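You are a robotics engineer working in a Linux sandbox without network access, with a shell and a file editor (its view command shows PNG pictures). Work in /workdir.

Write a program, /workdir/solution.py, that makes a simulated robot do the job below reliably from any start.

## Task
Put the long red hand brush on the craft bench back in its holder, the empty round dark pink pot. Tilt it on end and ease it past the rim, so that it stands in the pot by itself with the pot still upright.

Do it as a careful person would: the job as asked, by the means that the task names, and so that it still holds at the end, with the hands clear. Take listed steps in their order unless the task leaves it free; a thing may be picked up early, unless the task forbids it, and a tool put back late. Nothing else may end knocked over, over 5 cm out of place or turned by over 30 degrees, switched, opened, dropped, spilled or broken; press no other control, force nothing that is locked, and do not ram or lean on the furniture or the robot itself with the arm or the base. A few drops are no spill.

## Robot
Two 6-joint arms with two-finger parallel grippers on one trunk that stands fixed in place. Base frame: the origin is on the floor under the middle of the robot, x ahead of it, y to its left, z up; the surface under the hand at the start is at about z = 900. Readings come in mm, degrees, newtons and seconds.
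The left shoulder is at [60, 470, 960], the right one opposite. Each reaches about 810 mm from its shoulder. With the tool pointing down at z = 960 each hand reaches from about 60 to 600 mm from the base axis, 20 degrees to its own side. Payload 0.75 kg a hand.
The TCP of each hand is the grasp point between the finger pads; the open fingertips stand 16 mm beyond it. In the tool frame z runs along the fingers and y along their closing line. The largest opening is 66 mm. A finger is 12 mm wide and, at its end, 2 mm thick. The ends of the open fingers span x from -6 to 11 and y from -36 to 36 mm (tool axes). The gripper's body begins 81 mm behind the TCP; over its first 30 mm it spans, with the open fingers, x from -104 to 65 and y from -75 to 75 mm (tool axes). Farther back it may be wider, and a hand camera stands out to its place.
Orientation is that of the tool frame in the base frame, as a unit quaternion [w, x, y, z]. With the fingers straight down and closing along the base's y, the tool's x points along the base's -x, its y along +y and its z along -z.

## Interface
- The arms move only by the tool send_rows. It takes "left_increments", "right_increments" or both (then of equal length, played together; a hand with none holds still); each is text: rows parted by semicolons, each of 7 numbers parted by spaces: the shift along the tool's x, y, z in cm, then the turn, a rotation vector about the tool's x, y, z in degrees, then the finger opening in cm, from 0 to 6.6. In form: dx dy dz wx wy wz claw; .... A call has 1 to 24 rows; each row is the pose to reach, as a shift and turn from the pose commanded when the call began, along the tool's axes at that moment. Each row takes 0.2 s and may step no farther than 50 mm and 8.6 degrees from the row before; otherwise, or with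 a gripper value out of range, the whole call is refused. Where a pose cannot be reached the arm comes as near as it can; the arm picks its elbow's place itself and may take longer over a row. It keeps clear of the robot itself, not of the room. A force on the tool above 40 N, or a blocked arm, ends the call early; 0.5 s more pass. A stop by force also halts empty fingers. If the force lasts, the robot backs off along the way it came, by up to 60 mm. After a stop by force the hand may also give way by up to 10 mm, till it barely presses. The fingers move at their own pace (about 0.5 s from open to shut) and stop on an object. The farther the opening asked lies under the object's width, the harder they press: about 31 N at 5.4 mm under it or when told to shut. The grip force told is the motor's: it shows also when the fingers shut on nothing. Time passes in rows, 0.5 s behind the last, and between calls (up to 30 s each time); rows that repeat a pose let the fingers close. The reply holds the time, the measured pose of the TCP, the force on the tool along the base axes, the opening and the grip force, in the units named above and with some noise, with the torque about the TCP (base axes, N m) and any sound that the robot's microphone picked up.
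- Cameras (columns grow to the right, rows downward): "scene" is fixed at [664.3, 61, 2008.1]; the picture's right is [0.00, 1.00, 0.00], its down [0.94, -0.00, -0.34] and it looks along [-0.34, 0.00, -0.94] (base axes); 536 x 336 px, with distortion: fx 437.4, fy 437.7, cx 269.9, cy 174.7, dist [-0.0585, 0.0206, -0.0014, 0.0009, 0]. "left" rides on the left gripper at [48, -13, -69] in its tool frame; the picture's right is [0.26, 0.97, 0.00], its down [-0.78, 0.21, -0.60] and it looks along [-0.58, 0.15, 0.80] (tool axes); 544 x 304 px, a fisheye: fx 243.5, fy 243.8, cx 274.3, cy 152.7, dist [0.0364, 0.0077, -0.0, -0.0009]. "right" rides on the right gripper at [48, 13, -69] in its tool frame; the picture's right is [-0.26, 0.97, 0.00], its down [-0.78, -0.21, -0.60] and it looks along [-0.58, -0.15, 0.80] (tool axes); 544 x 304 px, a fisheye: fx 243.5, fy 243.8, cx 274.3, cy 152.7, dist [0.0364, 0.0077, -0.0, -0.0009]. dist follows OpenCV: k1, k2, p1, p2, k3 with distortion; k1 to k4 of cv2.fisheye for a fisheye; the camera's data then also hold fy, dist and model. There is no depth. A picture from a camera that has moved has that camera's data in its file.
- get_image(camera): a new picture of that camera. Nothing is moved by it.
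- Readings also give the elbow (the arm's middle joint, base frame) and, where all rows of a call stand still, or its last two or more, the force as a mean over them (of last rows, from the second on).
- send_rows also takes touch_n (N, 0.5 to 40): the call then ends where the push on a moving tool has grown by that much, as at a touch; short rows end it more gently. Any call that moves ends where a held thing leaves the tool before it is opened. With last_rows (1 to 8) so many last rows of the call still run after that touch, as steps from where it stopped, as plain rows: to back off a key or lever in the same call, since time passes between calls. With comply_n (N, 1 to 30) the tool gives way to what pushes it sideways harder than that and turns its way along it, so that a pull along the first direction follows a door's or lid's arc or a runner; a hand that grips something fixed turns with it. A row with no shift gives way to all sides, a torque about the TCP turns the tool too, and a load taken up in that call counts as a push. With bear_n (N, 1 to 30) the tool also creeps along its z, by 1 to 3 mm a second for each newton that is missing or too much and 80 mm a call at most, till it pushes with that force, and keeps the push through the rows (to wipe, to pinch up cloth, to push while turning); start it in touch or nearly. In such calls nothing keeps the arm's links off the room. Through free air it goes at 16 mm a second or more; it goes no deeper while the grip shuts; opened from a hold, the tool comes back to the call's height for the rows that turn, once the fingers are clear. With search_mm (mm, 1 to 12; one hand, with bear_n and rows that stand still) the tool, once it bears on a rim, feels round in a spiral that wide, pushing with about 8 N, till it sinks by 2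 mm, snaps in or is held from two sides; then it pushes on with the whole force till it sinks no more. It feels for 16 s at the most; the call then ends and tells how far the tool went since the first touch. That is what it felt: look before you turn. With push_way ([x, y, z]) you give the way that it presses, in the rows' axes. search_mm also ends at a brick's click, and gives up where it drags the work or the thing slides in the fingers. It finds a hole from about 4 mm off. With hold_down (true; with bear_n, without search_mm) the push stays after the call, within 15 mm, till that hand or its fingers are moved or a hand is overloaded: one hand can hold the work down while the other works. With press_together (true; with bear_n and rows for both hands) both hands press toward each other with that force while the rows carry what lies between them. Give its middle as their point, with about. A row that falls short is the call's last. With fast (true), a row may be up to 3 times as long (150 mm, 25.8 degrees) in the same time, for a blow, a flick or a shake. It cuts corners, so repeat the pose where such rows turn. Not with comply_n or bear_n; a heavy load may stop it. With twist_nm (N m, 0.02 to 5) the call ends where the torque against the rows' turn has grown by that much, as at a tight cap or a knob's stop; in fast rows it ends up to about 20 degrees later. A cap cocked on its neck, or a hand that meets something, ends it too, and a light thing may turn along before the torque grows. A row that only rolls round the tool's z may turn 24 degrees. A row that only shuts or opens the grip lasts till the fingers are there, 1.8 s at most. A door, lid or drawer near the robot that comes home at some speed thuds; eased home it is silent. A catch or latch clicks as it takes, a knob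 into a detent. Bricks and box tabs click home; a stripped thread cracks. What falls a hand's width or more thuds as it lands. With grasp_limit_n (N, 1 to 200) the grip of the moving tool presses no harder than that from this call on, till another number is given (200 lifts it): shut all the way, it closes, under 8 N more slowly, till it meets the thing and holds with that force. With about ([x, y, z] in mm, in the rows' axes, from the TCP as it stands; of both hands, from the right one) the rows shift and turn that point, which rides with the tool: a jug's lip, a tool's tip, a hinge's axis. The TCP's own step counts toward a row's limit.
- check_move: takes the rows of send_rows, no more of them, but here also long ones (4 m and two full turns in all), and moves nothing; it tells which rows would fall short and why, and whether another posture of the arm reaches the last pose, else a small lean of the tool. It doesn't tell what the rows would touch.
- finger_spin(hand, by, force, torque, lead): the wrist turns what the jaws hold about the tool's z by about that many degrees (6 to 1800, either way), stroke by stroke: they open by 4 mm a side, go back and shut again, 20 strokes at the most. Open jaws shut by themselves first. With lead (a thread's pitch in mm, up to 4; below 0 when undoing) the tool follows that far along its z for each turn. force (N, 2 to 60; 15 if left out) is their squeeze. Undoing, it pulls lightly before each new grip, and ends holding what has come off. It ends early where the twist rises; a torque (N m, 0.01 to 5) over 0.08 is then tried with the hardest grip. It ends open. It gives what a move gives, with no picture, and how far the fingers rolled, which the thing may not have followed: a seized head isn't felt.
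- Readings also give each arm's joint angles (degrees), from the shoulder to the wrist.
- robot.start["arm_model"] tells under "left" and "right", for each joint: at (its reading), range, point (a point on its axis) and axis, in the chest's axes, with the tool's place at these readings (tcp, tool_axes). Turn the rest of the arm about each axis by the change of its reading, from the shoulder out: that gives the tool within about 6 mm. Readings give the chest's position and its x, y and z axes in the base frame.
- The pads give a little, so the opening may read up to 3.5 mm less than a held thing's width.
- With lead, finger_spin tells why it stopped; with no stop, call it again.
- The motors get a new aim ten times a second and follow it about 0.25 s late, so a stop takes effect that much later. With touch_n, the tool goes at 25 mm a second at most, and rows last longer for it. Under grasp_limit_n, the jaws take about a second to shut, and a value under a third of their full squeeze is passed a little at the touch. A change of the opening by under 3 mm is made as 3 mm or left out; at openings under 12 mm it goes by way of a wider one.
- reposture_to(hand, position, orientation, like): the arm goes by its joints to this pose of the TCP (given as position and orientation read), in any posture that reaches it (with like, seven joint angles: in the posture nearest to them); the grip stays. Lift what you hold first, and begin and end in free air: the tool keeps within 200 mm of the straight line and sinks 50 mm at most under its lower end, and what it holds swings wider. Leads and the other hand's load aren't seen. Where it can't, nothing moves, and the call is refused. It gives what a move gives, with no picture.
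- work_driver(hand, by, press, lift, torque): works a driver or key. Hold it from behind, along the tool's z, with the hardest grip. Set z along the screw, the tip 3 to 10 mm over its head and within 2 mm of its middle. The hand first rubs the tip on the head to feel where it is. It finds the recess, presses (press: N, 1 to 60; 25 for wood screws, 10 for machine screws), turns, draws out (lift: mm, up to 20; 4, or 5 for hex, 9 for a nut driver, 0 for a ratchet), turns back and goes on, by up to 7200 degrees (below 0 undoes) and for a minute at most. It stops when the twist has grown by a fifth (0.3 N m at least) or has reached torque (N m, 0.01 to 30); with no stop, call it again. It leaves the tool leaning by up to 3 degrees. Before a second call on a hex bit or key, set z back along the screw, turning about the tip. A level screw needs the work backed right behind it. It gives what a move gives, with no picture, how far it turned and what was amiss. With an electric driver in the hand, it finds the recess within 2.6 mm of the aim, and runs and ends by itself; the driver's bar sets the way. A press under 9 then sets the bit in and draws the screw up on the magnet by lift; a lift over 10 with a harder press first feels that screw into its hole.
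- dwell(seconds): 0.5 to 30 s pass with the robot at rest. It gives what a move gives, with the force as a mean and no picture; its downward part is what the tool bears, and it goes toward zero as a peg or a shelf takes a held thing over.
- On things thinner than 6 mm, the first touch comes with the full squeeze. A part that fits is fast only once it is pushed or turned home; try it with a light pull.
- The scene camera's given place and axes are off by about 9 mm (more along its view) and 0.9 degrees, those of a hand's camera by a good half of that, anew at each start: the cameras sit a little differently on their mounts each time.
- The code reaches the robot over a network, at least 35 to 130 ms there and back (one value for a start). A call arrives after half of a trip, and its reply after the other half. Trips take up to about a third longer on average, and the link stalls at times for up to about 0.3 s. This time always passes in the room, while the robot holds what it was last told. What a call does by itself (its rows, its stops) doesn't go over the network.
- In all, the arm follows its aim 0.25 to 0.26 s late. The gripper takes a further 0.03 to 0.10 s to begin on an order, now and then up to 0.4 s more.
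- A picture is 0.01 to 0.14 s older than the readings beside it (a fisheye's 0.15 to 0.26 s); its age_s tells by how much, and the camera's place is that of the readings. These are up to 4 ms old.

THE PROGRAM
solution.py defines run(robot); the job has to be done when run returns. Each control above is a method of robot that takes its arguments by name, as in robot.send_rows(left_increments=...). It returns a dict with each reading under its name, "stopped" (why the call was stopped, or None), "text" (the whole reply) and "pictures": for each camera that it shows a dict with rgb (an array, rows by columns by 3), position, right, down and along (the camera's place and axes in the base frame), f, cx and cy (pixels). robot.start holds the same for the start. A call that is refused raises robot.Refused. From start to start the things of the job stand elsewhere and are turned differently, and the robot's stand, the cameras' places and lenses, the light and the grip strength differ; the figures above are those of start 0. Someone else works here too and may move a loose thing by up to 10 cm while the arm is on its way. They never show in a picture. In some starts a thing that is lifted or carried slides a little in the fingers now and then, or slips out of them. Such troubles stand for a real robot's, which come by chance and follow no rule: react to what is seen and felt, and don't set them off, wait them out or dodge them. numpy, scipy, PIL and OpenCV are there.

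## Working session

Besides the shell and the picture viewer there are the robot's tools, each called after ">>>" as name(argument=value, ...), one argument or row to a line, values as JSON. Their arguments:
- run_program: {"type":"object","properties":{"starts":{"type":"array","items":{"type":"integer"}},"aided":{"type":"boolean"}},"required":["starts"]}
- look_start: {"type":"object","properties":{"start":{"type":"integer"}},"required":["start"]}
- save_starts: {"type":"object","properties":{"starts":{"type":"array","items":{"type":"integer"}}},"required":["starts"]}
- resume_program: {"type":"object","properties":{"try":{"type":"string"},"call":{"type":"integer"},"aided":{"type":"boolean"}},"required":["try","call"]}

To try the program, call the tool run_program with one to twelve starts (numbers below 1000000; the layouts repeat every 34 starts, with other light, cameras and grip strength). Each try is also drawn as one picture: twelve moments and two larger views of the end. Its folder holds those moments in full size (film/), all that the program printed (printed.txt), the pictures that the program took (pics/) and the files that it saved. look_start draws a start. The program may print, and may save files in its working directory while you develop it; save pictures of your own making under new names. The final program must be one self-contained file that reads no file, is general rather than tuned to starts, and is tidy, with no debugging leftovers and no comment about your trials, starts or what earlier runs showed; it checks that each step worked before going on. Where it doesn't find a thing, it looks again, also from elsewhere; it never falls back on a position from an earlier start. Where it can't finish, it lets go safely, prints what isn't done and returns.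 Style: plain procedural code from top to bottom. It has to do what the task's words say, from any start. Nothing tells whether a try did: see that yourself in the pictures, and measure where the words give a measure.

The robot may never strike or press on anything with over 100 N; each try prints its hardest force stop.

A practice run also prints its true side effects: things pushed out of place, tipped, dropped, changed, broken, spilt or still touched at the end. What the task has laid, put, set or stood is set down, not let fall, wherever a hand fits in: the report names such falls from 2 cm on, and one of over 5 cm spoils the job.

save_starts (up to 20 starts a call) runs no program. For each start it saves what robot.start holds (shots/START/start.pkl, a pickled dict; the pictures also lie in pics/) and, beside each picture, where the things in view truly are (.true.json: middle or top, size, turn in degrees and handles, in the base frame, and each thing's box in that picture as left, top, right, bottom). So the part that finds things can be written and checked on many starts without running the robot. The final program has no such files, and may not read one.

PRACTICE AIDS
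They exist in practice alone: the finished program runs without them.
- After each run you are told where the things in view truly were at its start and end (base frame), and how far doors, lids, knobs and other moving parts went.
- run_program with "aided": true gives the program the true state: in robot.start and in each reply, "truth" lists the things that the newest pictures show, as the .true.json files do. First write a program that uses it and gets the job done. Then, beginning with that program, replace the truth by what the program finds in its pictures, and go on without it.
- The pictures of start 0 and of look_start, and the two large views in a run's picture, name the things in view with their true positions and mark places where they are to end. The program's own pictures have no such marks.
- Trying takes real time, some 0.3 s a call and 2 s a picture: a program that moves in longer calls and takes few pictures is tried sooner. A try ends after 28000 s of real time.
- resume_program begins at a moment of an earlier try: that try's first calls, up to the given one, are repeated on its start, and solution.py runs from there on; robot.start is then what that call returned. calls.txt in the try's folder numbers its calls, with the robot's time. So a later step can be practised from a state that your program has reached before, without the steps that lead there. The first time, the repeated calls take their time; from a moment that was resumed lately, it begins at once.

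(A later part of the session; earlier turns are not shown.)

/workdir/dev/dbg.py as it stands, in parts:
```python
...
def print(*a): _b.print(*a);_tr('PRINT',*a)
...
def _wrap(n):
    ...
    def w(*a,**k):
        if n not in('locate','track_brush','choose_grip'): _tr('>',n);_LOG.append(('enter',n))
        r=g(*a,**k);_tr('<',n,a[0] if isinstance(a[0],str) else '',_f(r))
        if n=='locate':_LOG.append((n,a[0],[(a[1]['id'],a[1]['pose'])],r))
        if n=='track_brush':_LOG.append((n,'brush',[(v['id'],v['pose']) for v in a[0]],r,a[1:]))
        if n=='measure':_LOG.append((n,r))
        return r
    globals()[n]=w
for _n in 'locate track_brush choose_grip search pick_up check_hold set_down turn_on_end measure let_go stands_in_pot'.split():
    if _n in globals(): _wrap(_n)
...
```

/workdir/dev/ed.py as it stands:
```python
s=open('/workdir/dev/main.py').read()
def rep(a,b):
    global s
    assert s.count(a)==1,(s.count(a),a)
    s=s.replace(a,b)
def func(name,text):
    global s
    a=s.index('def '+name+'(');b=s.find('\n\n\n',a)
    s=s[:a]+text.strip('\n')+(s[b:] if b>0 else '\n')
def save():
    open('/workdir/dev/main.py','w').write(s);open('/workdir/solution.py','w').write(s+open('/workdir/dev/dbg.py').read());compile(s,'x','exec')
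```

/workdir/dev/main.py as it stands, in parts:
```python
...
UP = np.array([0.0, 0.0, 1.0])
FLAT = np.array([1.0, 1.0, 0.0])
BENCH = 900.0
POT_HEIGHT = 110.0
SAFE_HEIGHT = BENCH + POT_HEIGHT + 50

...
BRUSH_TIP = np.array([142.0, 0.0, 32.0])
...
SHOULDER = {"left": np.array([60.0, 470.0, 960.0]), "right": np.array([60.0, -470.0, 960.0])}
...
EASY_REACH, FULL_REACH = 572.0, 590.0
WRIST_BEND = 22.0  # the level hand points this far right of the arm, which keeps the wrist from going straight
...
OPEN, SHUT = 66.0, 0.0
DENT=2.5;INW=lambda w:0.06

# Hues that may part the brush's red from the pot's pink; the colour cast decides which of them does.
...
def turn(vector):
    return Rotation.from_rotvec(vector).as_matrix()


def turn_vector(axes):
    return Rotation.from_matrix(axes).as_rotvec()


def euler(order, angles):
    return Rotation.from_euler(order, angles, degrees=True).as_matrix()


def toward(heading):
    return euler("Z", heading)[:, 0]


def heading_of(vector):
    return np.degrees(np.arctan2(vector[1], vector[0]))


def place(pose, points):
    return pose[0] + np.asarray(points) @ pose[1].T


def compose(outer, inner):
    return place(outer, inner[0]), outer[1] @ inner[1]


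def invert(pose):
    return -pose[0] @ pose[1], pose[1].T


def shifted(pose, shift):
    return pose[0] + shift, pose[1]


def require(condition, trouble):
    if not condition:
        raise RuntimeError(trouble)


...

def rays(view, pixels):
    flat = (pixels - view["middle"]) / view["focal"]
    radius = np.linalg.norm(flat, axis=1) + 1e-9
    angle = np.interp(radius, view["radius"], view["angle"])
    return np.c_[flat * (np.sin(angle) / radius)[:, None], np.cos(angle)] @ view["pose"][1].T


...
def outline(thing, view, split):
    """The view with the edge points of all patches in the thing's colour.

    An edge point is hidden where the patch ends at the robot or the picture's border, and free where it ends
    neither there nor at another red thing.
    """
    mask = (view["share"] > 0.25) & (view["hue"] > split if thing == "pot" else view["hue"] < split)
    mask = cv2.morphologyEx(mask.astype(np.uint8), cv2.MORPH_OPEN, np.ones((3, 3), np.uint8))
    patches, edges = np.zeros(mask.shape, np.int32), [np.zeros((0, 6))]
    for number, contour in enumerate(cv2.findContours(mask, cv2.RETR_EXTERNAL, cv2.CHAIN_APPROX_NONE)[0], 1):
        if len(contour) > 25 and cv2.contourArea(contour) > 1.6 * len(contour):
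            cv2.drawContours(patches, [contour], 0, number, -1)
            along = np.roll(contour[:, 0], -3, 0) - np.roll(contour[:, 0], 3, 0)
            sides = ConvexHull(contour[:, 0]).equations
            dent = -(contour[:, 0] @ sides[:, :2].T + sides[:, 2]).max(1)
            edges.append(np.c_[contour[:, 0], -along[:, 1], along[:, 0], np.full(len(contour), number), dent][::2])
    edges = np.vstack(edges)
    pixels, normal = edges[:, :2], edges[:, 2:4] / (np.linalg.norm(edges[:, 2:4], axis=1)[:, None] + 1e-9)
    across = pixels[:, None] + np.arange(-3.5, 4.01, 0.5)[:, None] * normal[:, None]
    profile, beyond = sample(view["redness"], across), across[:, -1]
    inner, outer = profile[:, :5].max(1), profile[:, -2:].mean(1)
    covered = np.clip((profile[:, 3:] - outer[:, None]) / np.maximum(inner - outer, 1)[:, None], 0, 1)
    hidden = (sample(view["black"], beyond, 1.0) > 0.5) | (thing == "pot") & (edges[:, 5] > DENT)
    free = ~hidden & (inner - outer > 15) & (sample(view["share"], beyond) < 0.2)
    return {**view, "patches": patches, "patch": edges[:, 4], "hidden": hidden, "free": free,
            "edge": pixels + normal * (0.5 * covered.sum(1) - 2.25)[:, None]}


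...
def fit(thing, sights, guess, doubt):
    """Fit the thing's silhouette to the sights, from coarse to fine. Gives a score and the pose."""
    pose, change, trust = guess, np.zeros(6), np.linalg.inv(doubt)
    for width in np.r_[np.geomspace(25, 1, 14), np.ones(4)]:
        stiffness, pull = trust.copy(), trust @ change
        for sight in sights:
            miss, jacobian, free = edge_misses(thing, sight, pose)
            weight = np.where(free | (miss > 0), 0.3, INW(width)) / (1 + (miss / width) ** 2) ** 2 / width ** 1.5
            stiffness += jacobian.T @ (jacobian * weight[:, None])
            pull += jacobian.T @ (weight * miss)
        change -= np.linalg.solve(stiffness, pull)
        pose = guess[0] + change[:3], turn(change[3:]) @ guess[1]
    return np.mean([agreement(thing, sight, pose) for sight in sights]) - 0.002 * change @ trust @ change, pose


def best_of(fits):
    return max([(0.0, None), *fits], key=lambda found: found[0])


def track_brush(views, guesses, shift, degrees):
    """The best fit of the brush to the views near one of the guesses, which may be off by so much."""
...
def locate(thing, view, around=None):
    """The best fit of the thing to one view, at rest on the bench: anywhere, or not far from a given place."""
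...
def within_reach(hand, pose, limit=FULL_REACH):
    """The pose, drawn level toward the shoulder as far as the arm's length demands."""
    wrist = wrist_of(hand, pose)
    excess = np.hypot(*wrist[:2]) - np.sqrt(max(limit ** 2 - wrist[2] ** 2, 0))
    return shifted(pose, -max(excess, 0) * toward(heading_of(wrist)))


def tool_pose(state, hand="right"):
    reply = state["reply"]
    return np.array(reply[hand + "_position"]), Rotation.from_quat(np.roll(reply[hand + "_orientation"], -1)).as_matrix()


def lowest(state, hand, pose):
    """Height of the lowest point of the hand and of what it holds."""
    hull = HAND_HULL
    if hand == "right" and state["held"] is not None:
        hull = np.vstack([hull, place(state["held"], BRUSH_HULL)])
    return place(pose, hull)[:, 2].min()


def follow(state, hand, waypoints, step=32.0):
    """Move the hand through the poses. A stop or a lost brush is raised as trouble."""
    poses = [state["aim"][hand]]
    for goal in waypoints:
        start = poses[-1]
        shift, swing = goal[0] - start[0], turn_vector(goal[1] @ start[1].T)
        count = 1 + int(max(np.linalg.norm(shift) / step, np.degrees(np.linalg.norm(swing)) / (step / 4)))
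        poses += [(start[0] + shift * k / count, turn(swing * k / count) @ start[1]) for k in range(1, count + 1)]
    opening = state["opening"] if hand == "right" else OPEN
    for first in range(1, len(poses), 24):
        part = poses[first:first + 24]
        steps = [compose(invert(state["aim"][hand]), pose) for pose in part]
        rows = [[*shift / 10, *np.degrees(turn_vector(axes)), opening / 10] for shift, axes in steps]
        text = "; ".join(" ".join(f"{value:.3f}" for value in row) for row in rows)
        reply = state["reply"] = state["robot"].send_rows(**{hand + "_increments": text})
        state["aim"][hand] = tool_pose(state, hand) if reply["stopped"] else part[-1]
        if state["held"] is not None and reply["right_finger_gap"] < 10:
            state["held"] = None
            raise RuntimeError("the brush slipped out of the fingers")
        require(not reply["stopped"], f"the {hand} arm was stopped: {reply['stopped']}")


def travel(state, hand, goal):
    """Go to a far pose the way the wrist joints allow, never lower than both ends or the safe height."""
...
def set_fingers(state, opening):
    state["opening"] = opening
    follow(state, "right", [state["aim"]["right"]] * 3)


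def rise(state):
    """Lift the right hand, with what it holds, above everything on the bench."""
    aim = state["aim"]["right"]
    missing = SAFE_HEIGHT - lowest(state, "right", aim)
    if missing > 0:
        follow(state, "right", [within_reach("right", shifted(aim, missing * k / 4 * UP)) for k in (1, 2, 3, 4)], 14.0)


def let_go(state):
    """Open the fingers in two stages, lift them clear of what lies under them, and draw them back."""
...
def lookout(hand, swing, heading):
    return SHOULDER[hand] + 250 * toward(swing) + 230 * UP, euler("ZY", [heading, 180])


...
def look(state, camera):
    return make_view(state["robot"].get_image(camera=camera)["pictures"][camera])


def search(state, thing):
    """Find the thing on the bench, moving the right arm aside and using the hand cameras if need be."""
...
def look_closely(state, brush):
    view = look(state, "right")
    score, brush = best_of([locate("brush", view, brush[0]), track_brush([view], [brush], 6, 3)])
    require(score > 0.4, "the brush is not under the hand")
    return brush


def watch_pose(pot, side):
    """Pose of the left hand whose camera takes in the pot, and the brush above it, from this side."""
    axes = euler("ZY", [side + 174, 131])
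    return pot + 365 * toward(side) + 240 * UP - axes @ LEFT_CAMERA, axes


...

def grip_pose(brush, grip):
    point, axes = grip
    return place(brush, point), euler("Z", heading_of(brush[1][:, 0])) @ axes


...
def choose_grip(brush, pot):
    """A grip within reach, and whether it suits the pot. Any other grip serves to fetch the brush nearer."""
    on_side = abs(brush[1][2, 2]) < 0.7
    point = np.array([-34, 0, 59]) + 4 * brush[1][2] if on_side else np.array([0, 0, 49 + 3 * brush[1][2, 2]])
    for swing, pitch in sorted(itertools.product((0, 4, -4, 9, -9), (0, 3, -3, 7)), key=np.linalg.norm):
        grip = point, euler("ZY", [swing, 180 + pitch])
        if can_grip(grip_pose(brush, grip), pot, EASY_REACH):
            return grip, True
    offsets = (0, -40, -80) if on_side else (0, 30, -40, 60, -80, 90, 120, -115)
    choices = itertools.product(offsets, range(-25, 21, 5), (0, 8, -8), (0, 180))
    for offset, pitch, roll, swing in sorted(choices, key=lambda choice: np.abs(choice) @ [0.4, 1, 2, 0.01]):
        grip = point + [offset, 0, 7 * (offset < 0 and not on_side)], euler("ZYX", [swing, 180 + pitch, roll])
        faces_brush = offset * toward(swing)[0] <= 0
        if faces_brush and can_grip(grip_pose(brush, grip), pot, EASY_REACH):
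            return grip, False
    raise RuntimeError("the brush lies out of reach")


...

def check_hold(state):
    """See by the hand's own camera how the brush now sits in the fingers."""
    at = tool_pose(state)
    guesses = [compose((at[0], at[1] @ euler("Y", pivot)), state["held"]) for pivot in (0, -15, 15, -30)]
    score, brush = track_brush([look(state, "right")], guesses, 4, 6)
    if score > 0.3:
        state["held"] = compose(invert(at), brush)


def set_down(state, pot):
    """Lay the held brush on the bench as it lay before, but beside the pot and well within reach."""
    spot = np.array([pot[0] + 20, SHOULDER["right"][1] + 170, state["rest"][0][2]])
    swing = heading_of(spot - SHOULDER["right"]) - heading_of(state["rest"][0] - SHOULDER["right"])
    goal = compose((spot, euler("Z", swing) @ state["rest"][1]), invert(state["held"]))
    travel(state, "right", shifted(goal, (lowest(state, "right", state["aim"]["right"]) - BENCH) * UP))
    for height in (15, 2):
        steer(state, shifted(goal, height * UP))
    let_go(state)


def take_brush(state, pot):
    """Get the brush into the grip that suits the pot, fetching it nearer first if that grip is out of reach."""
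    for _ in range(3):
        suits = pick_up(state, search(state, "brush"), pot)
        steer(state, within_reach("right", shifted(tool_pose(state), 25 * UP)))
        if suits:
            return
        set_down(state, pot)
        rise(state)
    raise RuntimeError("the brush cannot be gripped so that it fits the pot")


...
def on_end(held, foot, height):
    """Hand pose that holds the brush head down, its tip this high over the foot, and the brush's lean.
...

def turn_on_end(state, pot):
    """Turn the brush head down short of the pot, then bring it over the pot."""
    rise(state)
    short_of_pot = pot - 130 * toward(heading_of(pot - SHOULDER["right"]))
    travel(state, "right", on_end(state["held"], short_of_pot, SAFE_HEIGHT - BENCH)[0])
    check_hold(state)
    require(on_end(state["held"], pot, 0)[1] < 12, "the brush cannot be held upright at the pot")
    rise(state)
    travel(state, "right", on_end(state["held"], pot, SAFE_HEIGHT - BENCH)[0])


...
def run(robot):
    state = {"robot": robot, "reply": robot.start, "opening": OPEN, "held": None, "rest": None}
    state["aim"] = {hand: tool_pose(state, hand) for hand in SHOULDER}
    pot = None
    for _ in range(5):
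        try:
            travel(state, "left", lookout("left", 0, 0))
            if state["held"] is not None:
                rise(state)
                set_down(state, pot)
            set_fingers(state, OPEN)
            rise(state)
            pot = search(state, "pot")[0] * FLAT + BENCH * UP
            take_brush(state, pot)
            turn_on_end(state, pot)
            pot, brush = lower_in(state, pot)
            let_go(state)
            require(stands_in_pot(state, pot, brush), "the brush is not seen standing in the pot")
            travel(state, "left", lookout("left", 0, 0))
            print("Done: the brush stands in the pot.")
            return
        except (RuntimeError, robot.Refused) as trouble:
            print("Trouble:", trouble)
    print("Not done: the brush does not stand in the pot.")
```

```bash
cd /workdir && cat runs/010_start9/trace.txt | cut -c1-150; ls runs/010_start9
```

```text
   0.8   m1 l [306.5, 470.5, 1192.2] [0, -16, 81, 0, 115, 0] F9 65.9 
   1.9   m2 r [294.6, -197.5, 1197.8] [49, 8, 52, 0, 120, 49] F1 65.9 
   1.9 > search
   1.9 pic 0 scene
   1.9 < locate pot 0.80 [474, 35, 901][0, 0, -2]
   1.9 < search  [474, 35, 901][0, 0, -2]
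   1.9 > search
   1.9 pic 1 scene
   1.9 < locate brush 0.95 [511, -351, 900][76, 0, 0]
   1.9 < search  [511, -351, 900][76, 0, 0]
   1.9 > pick_up
   1.9 < choose_grip  [0, 0, 52][180, 0, 180] True
   7.5   m5 r [508.1, -350.8, 1078.5] [15, 23, 55, 0, 103, -61] F23 65.9 
   7.5 pic 2 right
   7.5 < locate brush 0.65 [491, -340, 906][78, 3, 0]
   7.5 < track_brush  0.57 [490, -344, 906][78, 1, -1]
   7.5 < choose_grip  [0, 0, 52][180, 0, 180] True
  10.0   m7 r [494.8, -338.4, 996.0] [17, 20, 74, 0, 87, -61] F22 65.9 
  10.0 pic 3 right
  10.0 < locate brush 0.59 [487, -336, 903][77, 2, 1]
  10.0 < track_brush  0.59 [487, -336, 903][77, 2, 1]
  11.9   m9 r [488.0, -334.5, 994.3] [17, 18, 78, 0, 84, -60] F21 65.9 
  11.9 pic 4 right
  11.9 < locate brush 0.60 [485, -337, 907][77, 2, 2]
  11.9 < track_brush  0.60 [485, -337, 907][77, 2, 3]
  13.9   m11 r [486.2, -334.0, 980.6] [18, 18, 81, 0, 81, -59] F19 65.9 
  14.7   m12 r [486.7, -333.9, 980.1] [18, 18, 81, 0, 81, -59] F18 65.9 
  15.4   m13 r [486.8, -335.1, 979.8] [18, 18, 81, 0, 81, -59] F5 65.9 
  16.6   m14 r [487.4, -334.7, 969.2] [18, 18, 83, 0, 78, -59] F8 65.9 
  17.5   m15 r [487.9, -334.7, 961.4] [18, 19, 83, 0, 78, -59] F5 65.9 
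  18.3   m16 r [486.9, -334.8, 959.0] [18, 19, 83, 0, 77, -59] F6 65.9 
  19.7   m17 r [487.9, -335.7, 958.1] [17, 19, 83, 0, 77, -60] F6 35.7 
  19.7 < pick_up  True
  21.0   m18 r [485.4, -336.3, 971.7] [17, 19, 81, 0, 81, -60] F16 35.7 
  22.0   m19 r [487.0, -336.0, 974.3] [17, 19, 80, 0, 82, -60] F9 35.7 
  23.0   m20 r [489.6, -335.8, 978.8] [17, 19, 79, 0, 82, -60] F11 35.7 
  23.7   m21 r [489.5, -335.4, 983.9] [17, 19, 79, 0, 82, -60] F13 35.7 
  23.7 > turn_on_end
  26.7   m22 r [487.2, -336.7, 1113.7] [17, 18, 54, 0, 104, -60] F26 35.5 
  32.0   m23 r [387.0, -84.6, 1199.9] [64, -4, 104, -96, 39, -77] F9 35.7 
  33.0   m24 r [374.9, -72.0, 1199.0] [65, -4, 104, -99, 38, -76] F9 35.7 
  33.0 > check_hold
  33.0 pic 5 right
  33.0 < track_brush  0.36 [423, -52, 1197][128, 88, -75]
  33.0 < check_hold  None
  35.1   m26 r [374.1, -71.4, 1198.3] [65, -4, 104, -99, 37, -77] F4 35.7 
  37.0   m27 r [453.3, 27.8, 1198.6] [62, 20, 73, -88, 33, -92] F22 35.7 
  37.0 < turn_on_end  None
  37.0 > measure
  40.7   m28 l [385.8, 304.9, 1135.0] [4, -13, 102, 47, 77, -79] F8 65.9 
  40.7 pic 6 left
  40.7 < locate pot 0.90 [439, 54, 884][1, 1, 3]
  46.2   m30 l [230.8, 212.1, 1090.9] [73, -24, 114, -27, 71, 41] F13 65.9 
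  48.0   m31 l [209.4, 137.2, 1127.4] [87, -17, 108, -46, 69, 71] F15 65.9 
  48.0 pic 7 left
  48.0 < locate pot 0.93 [453, 31, 915][-1, -2, -1]
  48.0 < track_brush  0.58 [501, 49, 1199][-160, 88, -7]
  48.0 < measure  [445.7, 42.5, 900.0] [2, 5, 50][-178, -1, -178]
  49.9   m33 r [432.1, 41.2, 1163.8] [64, 20, 79, -100, 33, -79] F18 35.5 
  50.9   m34 r [430.4, 40.0, 1166.4] [64, 20, 80, -101, 34, -78] F24 35.5 
  51.9   m35 r [428.2, 36.5, 1176.6] [64, 19, 80, -101, 34, -78] F20 35.5 
  51.9 > measure
  52.8   m36 l [178.9, 131.5, 1127.2] [94, -15, 106, -48, 75, 78] F16 65.9 
  52.8 pic 8 left
  52.8 < locate pot 0.90 [451, 34, 913][0, -1, -1]
  58.3   m38 l [264.3, 294.6, 1088.1] [23, -30, 118, 25, 76, -42] F13 65.9 
  60.2   m39 l [344.6, 306.0, 1129.1] [4, -21, 111, 47, 76, -77] F14 65.9 
  60.2 pic 9 left
  60.2 < locate pot 0.94 [441, 55, 887][-1, 1, 2]
  60.2 < track_brush  0.64 [472, 58, 1179][-55, 90, 96]
  60.2 < measure  [445.7, 42.5, 900.0] [1, 3, 51][-178, -1, -178]
  61.9   m41 r [425.5, 34.3, 1168.4] [64, 18, 83, -106, 34, -72] F14 35.5 
  62.9   m42 r [427.1, 32.5, 1163.7] [64, 18, 83, -107, 34, -71] F11 35.5 
  63.7   m43 r [428.1, 31.2, 1163.6] [64, 18, 83, -107, 34, -71] F4 35.5 
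  64.4   m44 r [429.7, 31.1, 1158.2] [64, 19, 83, -106, 35, -72] F20 35.5 
  65.6   m45 r [430.0, 37.7, 1144.3] [64, 20, 84, -110, 35, -66] F6 35.5 
  66.3   m46 r [429.5, 36.2, 1134.6] [64, 20, 85, -111, 35, -66] F5 35.5 
  67.1   m47 r [428.7, 35.6, 1132.9] [64, 20, 86, -112, 36, -65] F8 35.5 
  67.9   m48 r [428.6, 34.7, 1131.1] [64, 20, 86, -111, 36, -66] F10 35.5 
  68.6   m49 r [428.0, 35.0, 1133.1] [64, 20, 86, -113, 36, -63] F9 35.5 
  69.4   m50 r [427.2, 34.7, 1129.4] [64, 20, 87, -114, 36, -62] F6 35.5 
  70.2   m51 r [427.3, 34.5, 1128.8] [64, 20, 87, -114, 36, -63] F3 35.5 
  70.9   m52 r [428.2, 34.7, 1126.2] [64, 21, 87, -114, 36, -63] F8 35.5 
  70.9 > measure
  71.7   m53 l [347.2, 306.5, 1131.9] [4, -21, 111, 47, 76, -77] F5 65.9 
  71.7 pic 10 left
  71.7 < locate pot 0.63 [436, 59, 884][0, 1, 2]
  77.2   m55 l [193.3, 215.2, 1086.2] [80, -26, 115, -26, 76, 43] F14 65.9 
  79.3   m56 l [177.6, 131.2, 1128.4] [94, -14, 106, -48, 76, 78] F13 65.9 
  79.3 pic 11 left
  79.3 < locate pot 0.62 [454, 32, 915][0, -1, -1]
  79.3 < track_brush  0.54 [475, 55, 1132][36, 90, -173]
  79.3 < measure  [445.7, 42.5, 900.0] [7, 6, 49][-178, -1, -178]
  80.9   m58 r [430.4, 35.9, 1108.9] [64, 22, 88, -117, 38, -58] F4 35.5 
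  81.8   m59 r [428.7, 36.1, 1105.3] [64, 22, 88, -117, 38, -58] F4 35.5 
  83.0   m60 r [426.6, 38.6, 1086.3] [64, 24, 90, -121, 39, -54] F5 35.5 
  83.9   m61 r [427.6, 38.1, 1082.1] [64, 24, 90, -120, 39, -54] F8 35.5 
  84.6   m62 r [428.2, 36.9, 1082.4] [64, 24, 90, -120, 39, -54] F6 35.5 
  85.7   m63 r [428.1, 37.2, 1082.9] [64, 24, 90, -121, 39, -53] F4 35.5 
  86.9   m64 r [428.9, 38.0, 1073.4] [64, 25, 91, -123, 40, -50] F6 35.5 
  87.6   m65 r [428.0, 37.5, 1064.5] [64, 25, 92, -124, 41, -50] F4 35.5 
  87.6 > measure
  88.4   m66 l [177.6, 129.5, 1129.7] [94, -14, 105, -48, 76, 78] F5 65.9 
  88.4 pic 12 left
  88.4 < locate pot 0.62 [456, 33, 911][0, -1, -1]
  93.9   m68 l [265.3, 293.3, 1087.7] [23, -30, 118, 25, 76, -42] F14 65.9 
  95.8   m69 l [344.8, 306.8, 1128.4] [4, -21, 111, 46, 76, -77] F14 65.9 
  95.8 pic 13 left
  95.8 < locate pot 0.62 [440, 57, 886][0, 1, 2]
  95.8 < track_brush  0.40 [474, 56, 1069][73, 90, -135]
  95.8 < track_brush  0.39 [475, 53, 1069][149, 90, -56]
  95.8 < measure  [445.7, 42.5, 900.0] [9, 7, 49][-178, -1, -177]
 100.0   m71 r [428.8, 38.7, 1047.5] [64, 27, 92, -127, 43, -46] F6 35.5 
 101.0   m72 r [428.6, 38.0, 1047.1] [64, 27, 93, -127, 43, -45] F7 35.5 
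 101.7   m73 r [428.2, 38.2, 1047.0] [64, 27, 93, -128, 43, -45] F11 35.5 
 102.5   m74 r [427.9, 37.6, 1047.1] [64, 27, 93, -127, 43, -46] F12 35.5 
 102.5 > measure
 103.2   m75 l [347.0, 306.9, 1130.5] [4, -21, 111, 47, 76, -77] F6 65.9 
 103.2 pic 14 left
 103.2 < locate pot 0.62 [436, 58, 883][0, 1, 3]
 108.7   m77 l [194.7, 213.9, 1085.3] [79, -25, 115, -26, 76, 43] F14 65.9 
 110.8   m78 l [177.9, 130.7, 1126.9] [94, -14, 106, -48, 76, 78] F15 65.9 
 110.8 pic 15 left
 110.8 < locate pot 0.64 [457, 28, 914][0, -1, -1]
 110.8 < track_brush  0.39 [474, 56, 1052][82, 89, -126]
 110.8 < track_brush  0.39 [474, 55, 1051][110, 89, -96]
 110.8 < measure  [445.7, 42.5, 900.0] [5, 8, 49][-177, -1, -177]
 110.8 > let_go
 115.3   m80 r [429.3, 37.1, 1025.3] [64, 29, 93, -126, 42, -47] F4 45.6 
 117.1   m81 r [429.4, 37.1, 1025.2] [64, 29, 93, -126, 42, -47] F3 65.5 
 122.3   m82 r [311.7, -30.2, 1097.6] [77, 4, 114, -109, 49, -62] F16 65.5 
 122.3 < let_go  None
 122.3 > stands_in_pot
 123.1   m83 l [177.4, 128.7, 1128.9] [94, -14, 105, -48, 76, 78] F6 65.9 
 123.1 pic 16 left
 123.1 < locate pot 0.63 [455, 32, 912][0, -1, -1]
 128.5   m85 l [265.8, 293.7, 1088.3] [23, -30, 118, 25, 76, -42] F13 65.9 
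 130.5   m86 l [344.7, 305.7, 1129.6] [5, -21, 111, 46, 76, -76] F14 65.9 
 130.5 pic 17 left
 130.5 < locate pot 0.62 [439, 57, 886][1, 1, 2]
 130.5 < track_brush  0.48 [475, 55, 1049][97, 89, -108]
 130.5 < stands_in_pot  True
 135.8   m88 l [306.8, 468.7, 1189.0] [0, -16, 82, 0, 114, 0] F19 65.9 
 135.8 PRINT Done: the brush stands in the pot.
calls.txt
film
film.png
log.pkl
pics
printed.txt
solution.py
trace.txt
```

```bash
cd /workdir && cp dev/main.py dev/main_v1.py && cat > /tmp/e.py <<'EOF'
import sys;sys.path.insert(0,'dev')
import ed
from ed import *
rep("DENT=2.5;INW=lambda w:0.06\n","")
rep("edges[:, 5] > DENT","edges[:, 5] > 2.5")
rep("INW(width)","0.06")
rep("""    An edge point is hidden where the patch ends at the robot or the picture's border, and free where it ends
    neither there nor at another red thing.""","""    An edge point is hidden where the patch ends at the robot, at the picture's border or in a dent of the pot's
    round outline. It is free where the patch ends neither there nor at another red thing.""")
rep("POT_HEIGHT = 110.0\n","POT_HEIGHT, POT_FLOOR = 110.0, 4.0\n")
rep('require(score > 0.4, "the brush is not under the hand")','require(score > 0.3, "the brush is not under the hand")')
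func('tool_pose','''
def tool_pose(state, hand="right"):
    position, quaternion = (state["reply"][hand + key] for key in ("_position", "_orientation"))
    return np.array(position), Rotation.from_quat(np.roll(quaternion, -1)).as_matrix()
''')
rep('''        if state["held"] is not None and reply["right_finger_gap"] < 10:
            state["held"] = None
            raise RuntimeError("the brush slipped out of the fingers")
''','''        if state["held"] is not None:
            state["brush"] = compose(tool_pose(state), state["held"])
            if reply["right_finger_gap"] < 10:
                state["held"] = None
                raise RuntimeError("the brush slipped out of the fingers")
''')
func('steer','''
def nudge(state, goal):
    """Add to the right hand's aim what lies between its reading and the goal."""
    at, aim = tool_pose(state), state["aim"]["right"]
    aim = aim[0] + goal[0] - at[0], goal[1] @ at[1].T @ aim[1]
    follow(state, "right", [within_reach("right", aim, FULL_REACH + 8)], step=8.0)


def steer(state, goal):
    """Ease the right hand to a near pose, making up for what the soft joints leave undone."""
    for _ in range(4):
        shift, swing = compose(invert(tool_pose(state)), goal)
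        if np.linalg.norm(shift) < 1.5 and angle_of(swing) < 0.8:
            break
        nudge(state, goal)
    require(np.linalg.norm(goal[0] - tool_pose(state)[0]) < 12, "the right hand did not get to its place")


def sink(state, path):
    """Step down along the poses. Where the load comes to bear, stop and take the push off again."""
    aims, heights = [], []
    for _ in range(40):
        aims.append(state["aim"]["right"])
        heights.append(tool_pose(state)[0][2])
        ahead = [pose for pose in path if pose[0][2] < heights[-1] - 5]
        if not ahead:
            return
        if len(heights) > 5 and heights[-3] - heights[-1] < 2:
            follow(state, "right", [aims[-4]], step=8.0)
            return
        nudge(state, ahead[0])
''')
rep('''def euler(order, angles):''','''def angle_of(axes):
    return np.degrees(np.linalg.norm(turn_vector(axes)))


def euler(order, angles):''')
func('watch','''
def watch(state):
    """Look at the pot from two sides and keep track of its place. Each view is set right by the pot in it."""
    hand_heading = heading_of(state["pot"] - SHOULDER["right"]) - WRIST_BEND
    poses = [watch_pose(state["pot"], hand_heading + side) for side in (80, 132)]
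    views, places = [], []
    for pose in sorted(poses, key=lambda pose: np.linalg.norm(pose[0] - state["aim"]["left"][0])):
        travel(state, "left", pose)
        view = look(state, "left")
        score, seen = locate("pot", view, state["pot"])
        require(score > 0.4, "the pot is not seen standing in its place")
        places.append(seen[0] * FLAT + BENCH * UP)
        views.append(seen_from((seen[0], turn(np.cross(UP, seen[1][:, 2]))), view))
    if np.linalg.norm(np.mean(places, 0) - state["pot"]) > 15:
        state["pot"] = np.mean(places, 0)
    return [{**view, "pose": shifted(view["pose"], state["pot"])} for view in views]
''')
rep('''def rays(view, pixels):''','''def seen_from(frame, view):
    """The view with its camera's pose given in another frame."""
    return {**view, "pose": compose(invert(frame), view["pose"])}


def rays(view, pixels):''')
func('grip_pose','''
def grip_pose(brush, grip, height=0):
    point, axes = grip
    return place(brush, point) + height * UP, euler("Z", heading_of(brush[1][:, 0])) @ axes
''')
rep("np.array([-34, 0, 59]) + 4 * brush[1][2] if on_side","np.array([-34, 0, 59]) - brush[1][2] if on_side")
func('pick_up','''
def pick_up(state, brush):
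    """Close in on the brush under the hand camera and grip it. Tells whether the grip suits the pot."""
    grip, suits = choose_grip(brush, state["pot"])
    for _ in range(2):
        travel(state, "right", grip_pose(brush, grip, 125))
        brush, planned = look_closely(state, brush), grip
        grip, suits = choose_grip(brush, state["pot"])
        if angle_of(planned[1].T @ grip[1]) < 10:
            break
    travel(state, "right", grip_pose(brush, grip, 50))
    for height in (40, 20):
        before, brush = brush, look_closely(state, brush)
        require(np.linalg.norm(place(brush, grip[0]) - place(before, grip[0])) < 25, "the brush was moved")
        steer(state, within_reach("right", grip_pose(brush, grip, height)))
    steer(state, grip_pose(brush, grip))
    set_fingers(state, SHUT)
    require(12 < state["reply"]["right_finger_gap"] < 45, "the fingers did not close on the brush")
    state["held"], state["rest"] = compose(invert(tool_pose(state)), brush), brush
    return suits
''')
func('check_hold','''
def check_hold(state):
    """See by the hand's own camera how far the brush has slid or swung between the finger pads."""
    view = seen_from(tool_pose(state), look(state, "right"))
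    guesses = [compose((np.zeros(3), euler("Y", swing)), state["held"]) for swing in (0, -15, 15, -30)]
    score, held = track_brush([view], guesses, (10, 2, 5), (1.5, 8, 1.5))
    if score > 0.2:
        state["held"] = held
''')
func('set_down','''
def set_down(state):
    """Lay the held brush on the bench as it lay before, but beside the pot and well within reach."""
    rest, spot = state["rest"], np.array([state["pot"][0] + 20, SHOULDER["right"][1] + 170, state["rest"][0][2]])
    swing = heading_of(spot - SHOULDER["right"]) - heading_of(rest[0] - SHOULDER["right"])
    check_hold(state)
    goal = within_reach("right", compose((spot, euler("Z", swing) @ rest[1]), invert(state["held"])), EASY_REACH - 20)
    travel(state, "right", shifted(goal, max(lowest(state, "right", state["aim"]["right"]) - BENCH, 40) * UP))
    steer(state, shifted(goal, 25 * UP))
    sink(state, [shifted(goal, height * UP) for height in range(40, -25, -2)])
    let_go(state)
''')
func('take_brush','''
def take_brush(state):
    """Get the brush into the grip that suits the pot, fetching it nearer first if that grip is out of reach."""
    for _ in range(3):
        suits = pick_up(state, search(state, "brush"))
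        steer(state, within_reach("right", shifted(tool_pose(state), 25 * UP)))
        if suits:
            return
        set_down(state)
        rise(state)
    raise RuntimeError("the brush cannot be gripped so that it fits the pot")
''')
a=ed.s.index('def turn_on_end')
ed.s=ed.s[:a]+'''def turn_on_end(state):
    """Turn the brush head down short of the pot, then bring it over the pot."""
    pot = state["pot"]
    short_of_pot = pot - 130 * toward(heading_of(pot - SHOULDER["right"]))
    rise(state)
    travel(state, "right", on_end(state["held"], short_of_pot, SAFE_HEIGHT - BENCH)[0])
    check_hold(state)
    require(on_end(state["held"], pot, 0)[1] < 12, "the brush cannot be held upright at the pot")
    rise(state)
    travel(state, "right", on_end(state["held"], pot, SAFE_HEIGHT - BENCH)[0])


def measure(state, held, shift, degrees):
    """Measure the held brush against the pot. Gives its pose from the hand's pose as read."""
    views = watch(state)
    expected = compose(tool_pose(state), held)
    score, brush = track_brush(views, [expected], shift, degrees)
    if score < (0.45 if place(brush, BRUSH_TIP)[2] > BENCH + POT_HEIGHT / 2 else 0.3):
        guesses = [shifted(expected, offset) for offset in itertools.product((-20, 20), repeat=3)]
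        score, brush = best_of([(score, brush), track_brush(views, guesses, 20, 10)])
    require(score > 0.22, "the brush is not seen at the pot")
    return compose(invert(tool_pose(state)), brush)


def lower_in(state):
    """Lower the brush to the pot's floor in stages, going on from each only when it is seen to be centred."""
    held = measure(state, state["held"], 20, 7)
    for height, leeway in ((POT_HEIGHT + 25, 4), (POT_HEIGHT - 35, 8), (POT_FLOOR, 15)):
        for _ in range(5):
            if height > POT_HEIGHT:
                steer(state, on_end(held, state["pot"], height)[0])
            else:
                end = height - (25 if height == POT_FLOOR else 5)
                sink(state, [on_end(held, state["pot"], level)[0] for level in np.arange(POT_HEIGHT + 40, end, -2)])
            held = measure(state, held, 6, 2.5)
            tip = place(held, BRUSH_TIP)
            miss = place(tool_pose(state), tip) - place(on_end(held, state["pot"], height)[0], tip)
            if np.hypot(*miss[:2]) < leeway and miss[2] < 12:
                break
        else:
            raise RuntimeError("the brush could not be lined up with the pot")


# ---------------------------------------------------------------- the job

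def put_in_pot(state):
    travel(state, "left", lookout("left", 0, 0))
    state["pot"] = search(state, "pot")[0] * FLAT + BENCH * UP
    take_brush(state)
    turn_on_end(state)
    lower_in(state)
    let_go(state)


def free_hand(state):
    """Get the right hand empty, open and clear of the things on the bench."""
    if state["held"] is not None:
        rise(state)
        travel(state, "left", lookout("left", 0, 0))
        set_down(state)
    elif state["opening"] < OPEN:
        let_go(state)
    rise(state)


def check_standing(state):
    """See that the brush stands by itself on the floor of the upright pot."""
    views = watch(state)
    from_tip = shifted(state["brush"], -place(state["brush"], BRUSH_TIP))
    leans = [np.eye(3), *(turn(0.2 * toward(heading)) for heading in range(0, 360, 90))]
    guesses = [compose((state["pot"] + POT_FLOOR * UP, lean), from_tip) for lean in leans]
    score, brush = track_brush(views, guesses, 12, 10)
    travel(state, "left", lookout("left", 0, 0))
    require(score > 0.2 and np.linalg.norm(place(brush, BRUSH_TIP) - state["pot"]) < 50,
            "the brush is not seen standing in the pot")


def succeeds(step, state):
    try:
        step(state)
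    except (RuntimeError, state["robot"].Refused) as trouble:
        print("Trouble:", trouble)
        return False
    return True


def run(robot):
    state = {"robot": robot, "reply": robot.start, "opening": OPEN,
             "pot": None, "brush": None, "held": None, "rest": None}
    state["aim"] = {hand: tool_pose(state, hand) for hand in SHOULDER}
    for _ in range(8):
        state["brush"] = None
        succeeds(put_in_pot, state)
        if not any(succeeds(free_hand, state) for _ in range(3)):
            break
        left_at_pot = state["brush"] is not None and np.linalg.norm((state["brush"][0] - state["pot"]) * FLAT) < 100
        if left_at_pot and any(succeeds(check_standing, state) for _ in range(2)):
            print("Done: the brush stands in the pot.")
            return
    print("Not done: the brush does not stand in the pot.")
'''
save()
EOF
sed -i 's/ let_go stands_in_pot/ let_go check_standing sink free_hand/; s/_LOG.append((n,r))/_LOG.append((n,(a[0]["pot"],r)))/' dev/dbg.py && python3 /tmp/e.py && awk 'length>120' dev/main.py
```

```text
(no output)
```

>>> run_program(
  starts=[3,8,11,16,23,33],
  aided=true,
)

```text
start 3: the program ran to its end; ended at 127 s after 89 calls; force stops 0; side effects: none; picture: runs/011_start3/film.png
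truly, at the start (base frame, mm): hand brush middle [447.0, -234.0, 939.0], turned 30.0 degrees; pen pot middle [450.0, 100.0, 955.0], turned 180.0 degrees; paint dauber middle [430.0, 300.0, 955.0], turned 180.0 degrees
truly, at the end (base frame, mm): hand brush middle [443.0, 95.0, 1046.0], turned -148.0 degrees; pen pot middle [450.0, 100.0, 955.0], turned 180.0 degrees; paint dauber middle [430.0, 300.0, 955.0], turned 180.0 degrees; blunt yellow pencil middle [643.0, 12.0, 903.0], turned -90.0 degrees; blunt green pencil middle [642.0, -18.0, 903.0], turned -90.0 degrees; wedding card middle [635.0, 380.0, 900.0], turned -89.0 degrees
truly, parts that move: stamp drawer slides from 0 (shut) to 396 (open) mm: 0 at the start, 0 to 0 on the way, 0 at the end; shavings tray slides from 0 (shut) to 70 (open) mm: 0 at the start, 0 to 0 on the way, 0 at the end; embossing mill bed slides from 0 (shut) to 220 (open) mm: 0 at the start, 0 to 0 on the way, 0 at the end; embossing mill crank turns from 0 (shut) to 720 (open) degrees: 0 at the start, 0 to 0 on the way, 0 at the end
Done: the brush stands in the pot.

start 8: the program ran to its end; ended at 121 s after 81 calls; force stops 0; side effects: none; picture: runs/011_start8/film.png
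truly, at the start (base frame, mm): hand brush middle [511.0, -216.0, 939.0], turned 94.0 degrees; pen pot middle [450.0, 50.0, 955.0], turned 180.0 degrees; paint dauber middle [430.0, 250.0, 955.0], turned 180.0 degrees
truly, at the end (base frame, mm): hand brush middle [445.0, 44.0, 1046.0], turned -153.0 degrees; pen pot middle [450.0, 50.0, 955.0], turned -180.0 degrees; paint dauber middle [430.0, 250.0, 955.0], turned 180.0 degrees; blunt yellow pencil middle [642.0, -38.0, 903.0], turned -90.0 degrees; blunt green pencil middle [642.0, -68.0, 903.0], turned -90.0 degrees
truly, parts that move: stamp drawer slides from 0 (shut) to 396 (open) mm: 0 at the start, 0 to 0 on the way, 0 at the end; shavings tray slides from 0 (shut) to 70 (open) mm: 0 at the start, 0 to 0 on the way, 0 at the end; embossing mill crank turns from 0 (shut) to 720 (open) degrees: 0 at the start, 0 to 0 on the way, 0 at the end; sharpener crank turns from 0 (shut) to 360 (open) degrees: 0 at the start, 0 to 0 on the way, 0 at the end; embossing mill bed slides from 0 (shut) to 220 (open) mm: 0 at the start, 0 to 0 on the way, 0 at the end
Done: the brush stands in the pot.

start 11: the program ran to its end; ended at 133 s after 93 calls; force stops 0; side effects: none; picture: runs/011_start11/film.png
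truly, at the start (base frame, mm): hand brush middle [465.0, -249.0, 939.0], turned -7.0 degrees; pen pot middle [450.0, 100.0, 955.0], turned 180.0 degrees; paint dauber middle [430.0, 300.0, 955.0], turned 180.0 degrees
truly, at the end (base frame, mm): hand brush middle [456.0, 107.0, 1044.0], turned -146.0 degrees; pen pot middle [450.0, 100.0, 955.0], turned -180.0 degrees; paint dauber middle [430.0, 300.0, 955.0], turned 180.0 degrees; blunt yellow pencil middle [643.0, 12.0, 903.0], turned -90.0 degrees; blunt green pencil middle [642.0, -18.0, 903.0], turned -90.0 degrees; wedding card middle [635.0, 380.0, 900.0], turned -89.0 degrees
truly, parts that move: stamp drawer slides from 0 (shut) to 396 (open) mm: 0 at the start, 0 to 0 on the way, 0 at the end; shavings tray slides from 0 (shut) to 70 (open) mm: 0 at the start, 0 to 0 on the way, 0 at the end; embossing mill bed slides from 0 (shut) to 220 (open) mm: 0 at the start, 0 to 0 on the way, 0 at the end; embossing mill crank turns from 0 (shut) to 720 (open) degrees: 0 at the start, 0 to 0 on the way, 0 at the end
Done: the brush stands in the pot.

start 16: the program ran to its end; ended at 930 s after 627 calls; force stops 0; side effects: pen pot was pushed out of place; picture: runs/011_start16/film.png
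truly, at the start (base frame, mm): hand brush middle [448.0, -219.0, 939.0], turned -154.0 degrees; pen pot middle [450.0, 100.0, 955.0], turned -180.0 degrees; paint dauber middle [430.0, 300.0, 955.0], turned 180.0 degrees
truly, at the end (base frame, mm): hand brush middle [431.0, -265.0, 918.0], turned 178.0 degrees; pen pot middle [454.0, -6.0, 955.0], turned -174.0 degrees; invoice card middle [650.0, -260.0, 900.0], turned -90.0 degrees; parcel label middle [650.0, -430.0, 900.0], turned -90.0 degrees; blunt green pencil middle [643.0, -18.0, 903.0], turned -90.0 degrees; paint dauber middle [430.0, 300.0, 955.0], turned 180.0 degrees; blunt yellow pencil middle [643.0, 12.0, 903.0], turned -90.0 degrees; stamp drawer middle [531.0, -300.0, 696.0], slid to 0.0 (shut 0.0, open 396.0); fragile stamp middle [820.0, -440.0, 938.0], turned -90.0 degrees; ink pad middle [910.0, -290.0, 908.0], turned -90.0 degrees; wedding card middle [635.0, 380.0, 900.0], turned -89.0 degrees
truly, parts that move: stamp drawer slides from 0 (shut) to 396 (open) mm: 0 at the start, 0 to 0 on the way, 0 at the end; shavings tray slides from 0 (shut) to 70 (open) mm: 0 at the start, 0 to 0 on the way, 0 at the end; embossing mill bed slides from 0 (shut) to 220 (open) mm: 0 at the start, 0 to 0 on the way, 0 at the end; embossing mill crank turns from 0 (shut) to 720 (open) degrees: 0 at the start, 0 to 0 on the way, 0 at the end; sharpener crank turns from 0 (shut) to 360 (open) degrees: 0 at the start, 0 to 0 on the way, 0 at the end
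Trouble: the pot is not seen standing in its place
Trouble: the pot is not seen standing in its place
Trouble: the pot is not seen standing in its place
Trouble: the pot is not seen standing in its place
Trouble: the pot is not seen standing in its place
Trouble: the pot is not seen standing in its place
Trouble: the pot is not seen standing in its place
Trouble: the pot is not seen standing in its place
Not done: the brush does not stand in the pot.

start 23: the program ran to its end; ended at 125 s after 82 calls; force stops 0; side effects: none; picture: runs/011_start23/film.png
truly, at the start (base frame, mm): hand brush middle [494.0, -166.0, 939.0], turned 83.0 degrees; pen pot middle [450.0, 50.0, 955.0], turned 180.0 degrees; paint dauber middle [430.0, 250.0, 955.0], turned 180.0 degrees
truly, at the end (base frame, mm): hand brush middle [444.0, 41.0, 1046.0], turned -156.0 degrees; pen pot middle [450.0, 50.0, 955.0], turned -180.0 degrees; paint dauber middle [430.0, 250.0, 955.0], turned 180.0 degrees; blunt yellow pencil middle [642.0, -38.0, 903.0], turned -90.0 degrees; blunt green pencil middle [642.0, -68.0, 903.0], turned -90.0 degrees
truly, parts that move: stamp drawer slides from 0 (shut) to 396 (open) mm: 0 at the start, 0 to 0 on the way, 0 at the end; shavings tray slides from 0 (shut) to 70 (open) mm: 0 at the start, 0 to 0 on the way, 0 at the end; embossing mill crank turns from 0 (shut) to 720 (open) degrees: 0 at the start, 0 to 0 on the way, 0 at the end; embossing mill bed slides from 0 (shut) to 220 (open) mm: 0 at the start, 0 to 0 on the way, 0 at the end; sharpener crank turns from 0 (shut) to 360 (open) degrees: 0 at the start, 0 to 0 on the way, 0 at the end
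Done: the brush stands in the pot.

start 33: the program ran to its end; ended at 183 s after 125 calls; force stops 0; side effects: none; picture: runs/011_start33/film.png
truly, at the start (base frame, mm): hand brush middle [534.0, -118.0, 939.0], turned -178.0 degrees; pen pot middle [450.0, 100.0, 955.0], turned -180.0 degrees; paint dauber middle [430.0, 300.0, 955.0], turned 180.0 degrees; wedding card middle [635.0, 380.0, 900.0], turned -89.0 degrees; box of staples middle [455.0, -710.0, 831.0], turned -89.0 degrees; parcel label middle [650.0, -430.0, 900.0], turned -90.0 degrees
truly, at the end (base frame, mm): hand brush middle [443.0, 94.0, 1046.0], turned -159.0 degrees; pen pot middle [450.0, 99.0, 955.0], turned -180.0 degrees; paint dauber middle [430.0, 300.0, 955.0], turned 180.0 degrees; blunt yellow pencil middle [643.0, 12.0, 903.0], turned -90.0 degrees; blunt green pencil middle [643.0, -18.0, 903.0], turned -90.0 degrees; wedding card middle [635.0, 380.0, 900.0], turned -89.0 degrees
truly, parts that move: embossing mill crank turns from 0 (shut) to 720 (open) degrees: 0 at the start, 0 to 0 on the way, 0 at the end; embossing mill bed slides from 0 (shut) to 220 (open) mm: 0 at the start, 0 to 0 on the way, 0 at the end; stamp drawer slides from 0 (shut) to 396 (open) mm: 0 at the start, 0 to 0 on the way, 0 at the end; shavings tray slides from 0 (shut) to 70 (open) mm: 0 at the start, 0 to 0 on the way, 0 at the end; sharpener crank turns from 0 (shut) to 360 (open) degrees: 0 at the start, 0 to 0 on the way, 0 at the end
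Done: the brush stands in the pot.
```

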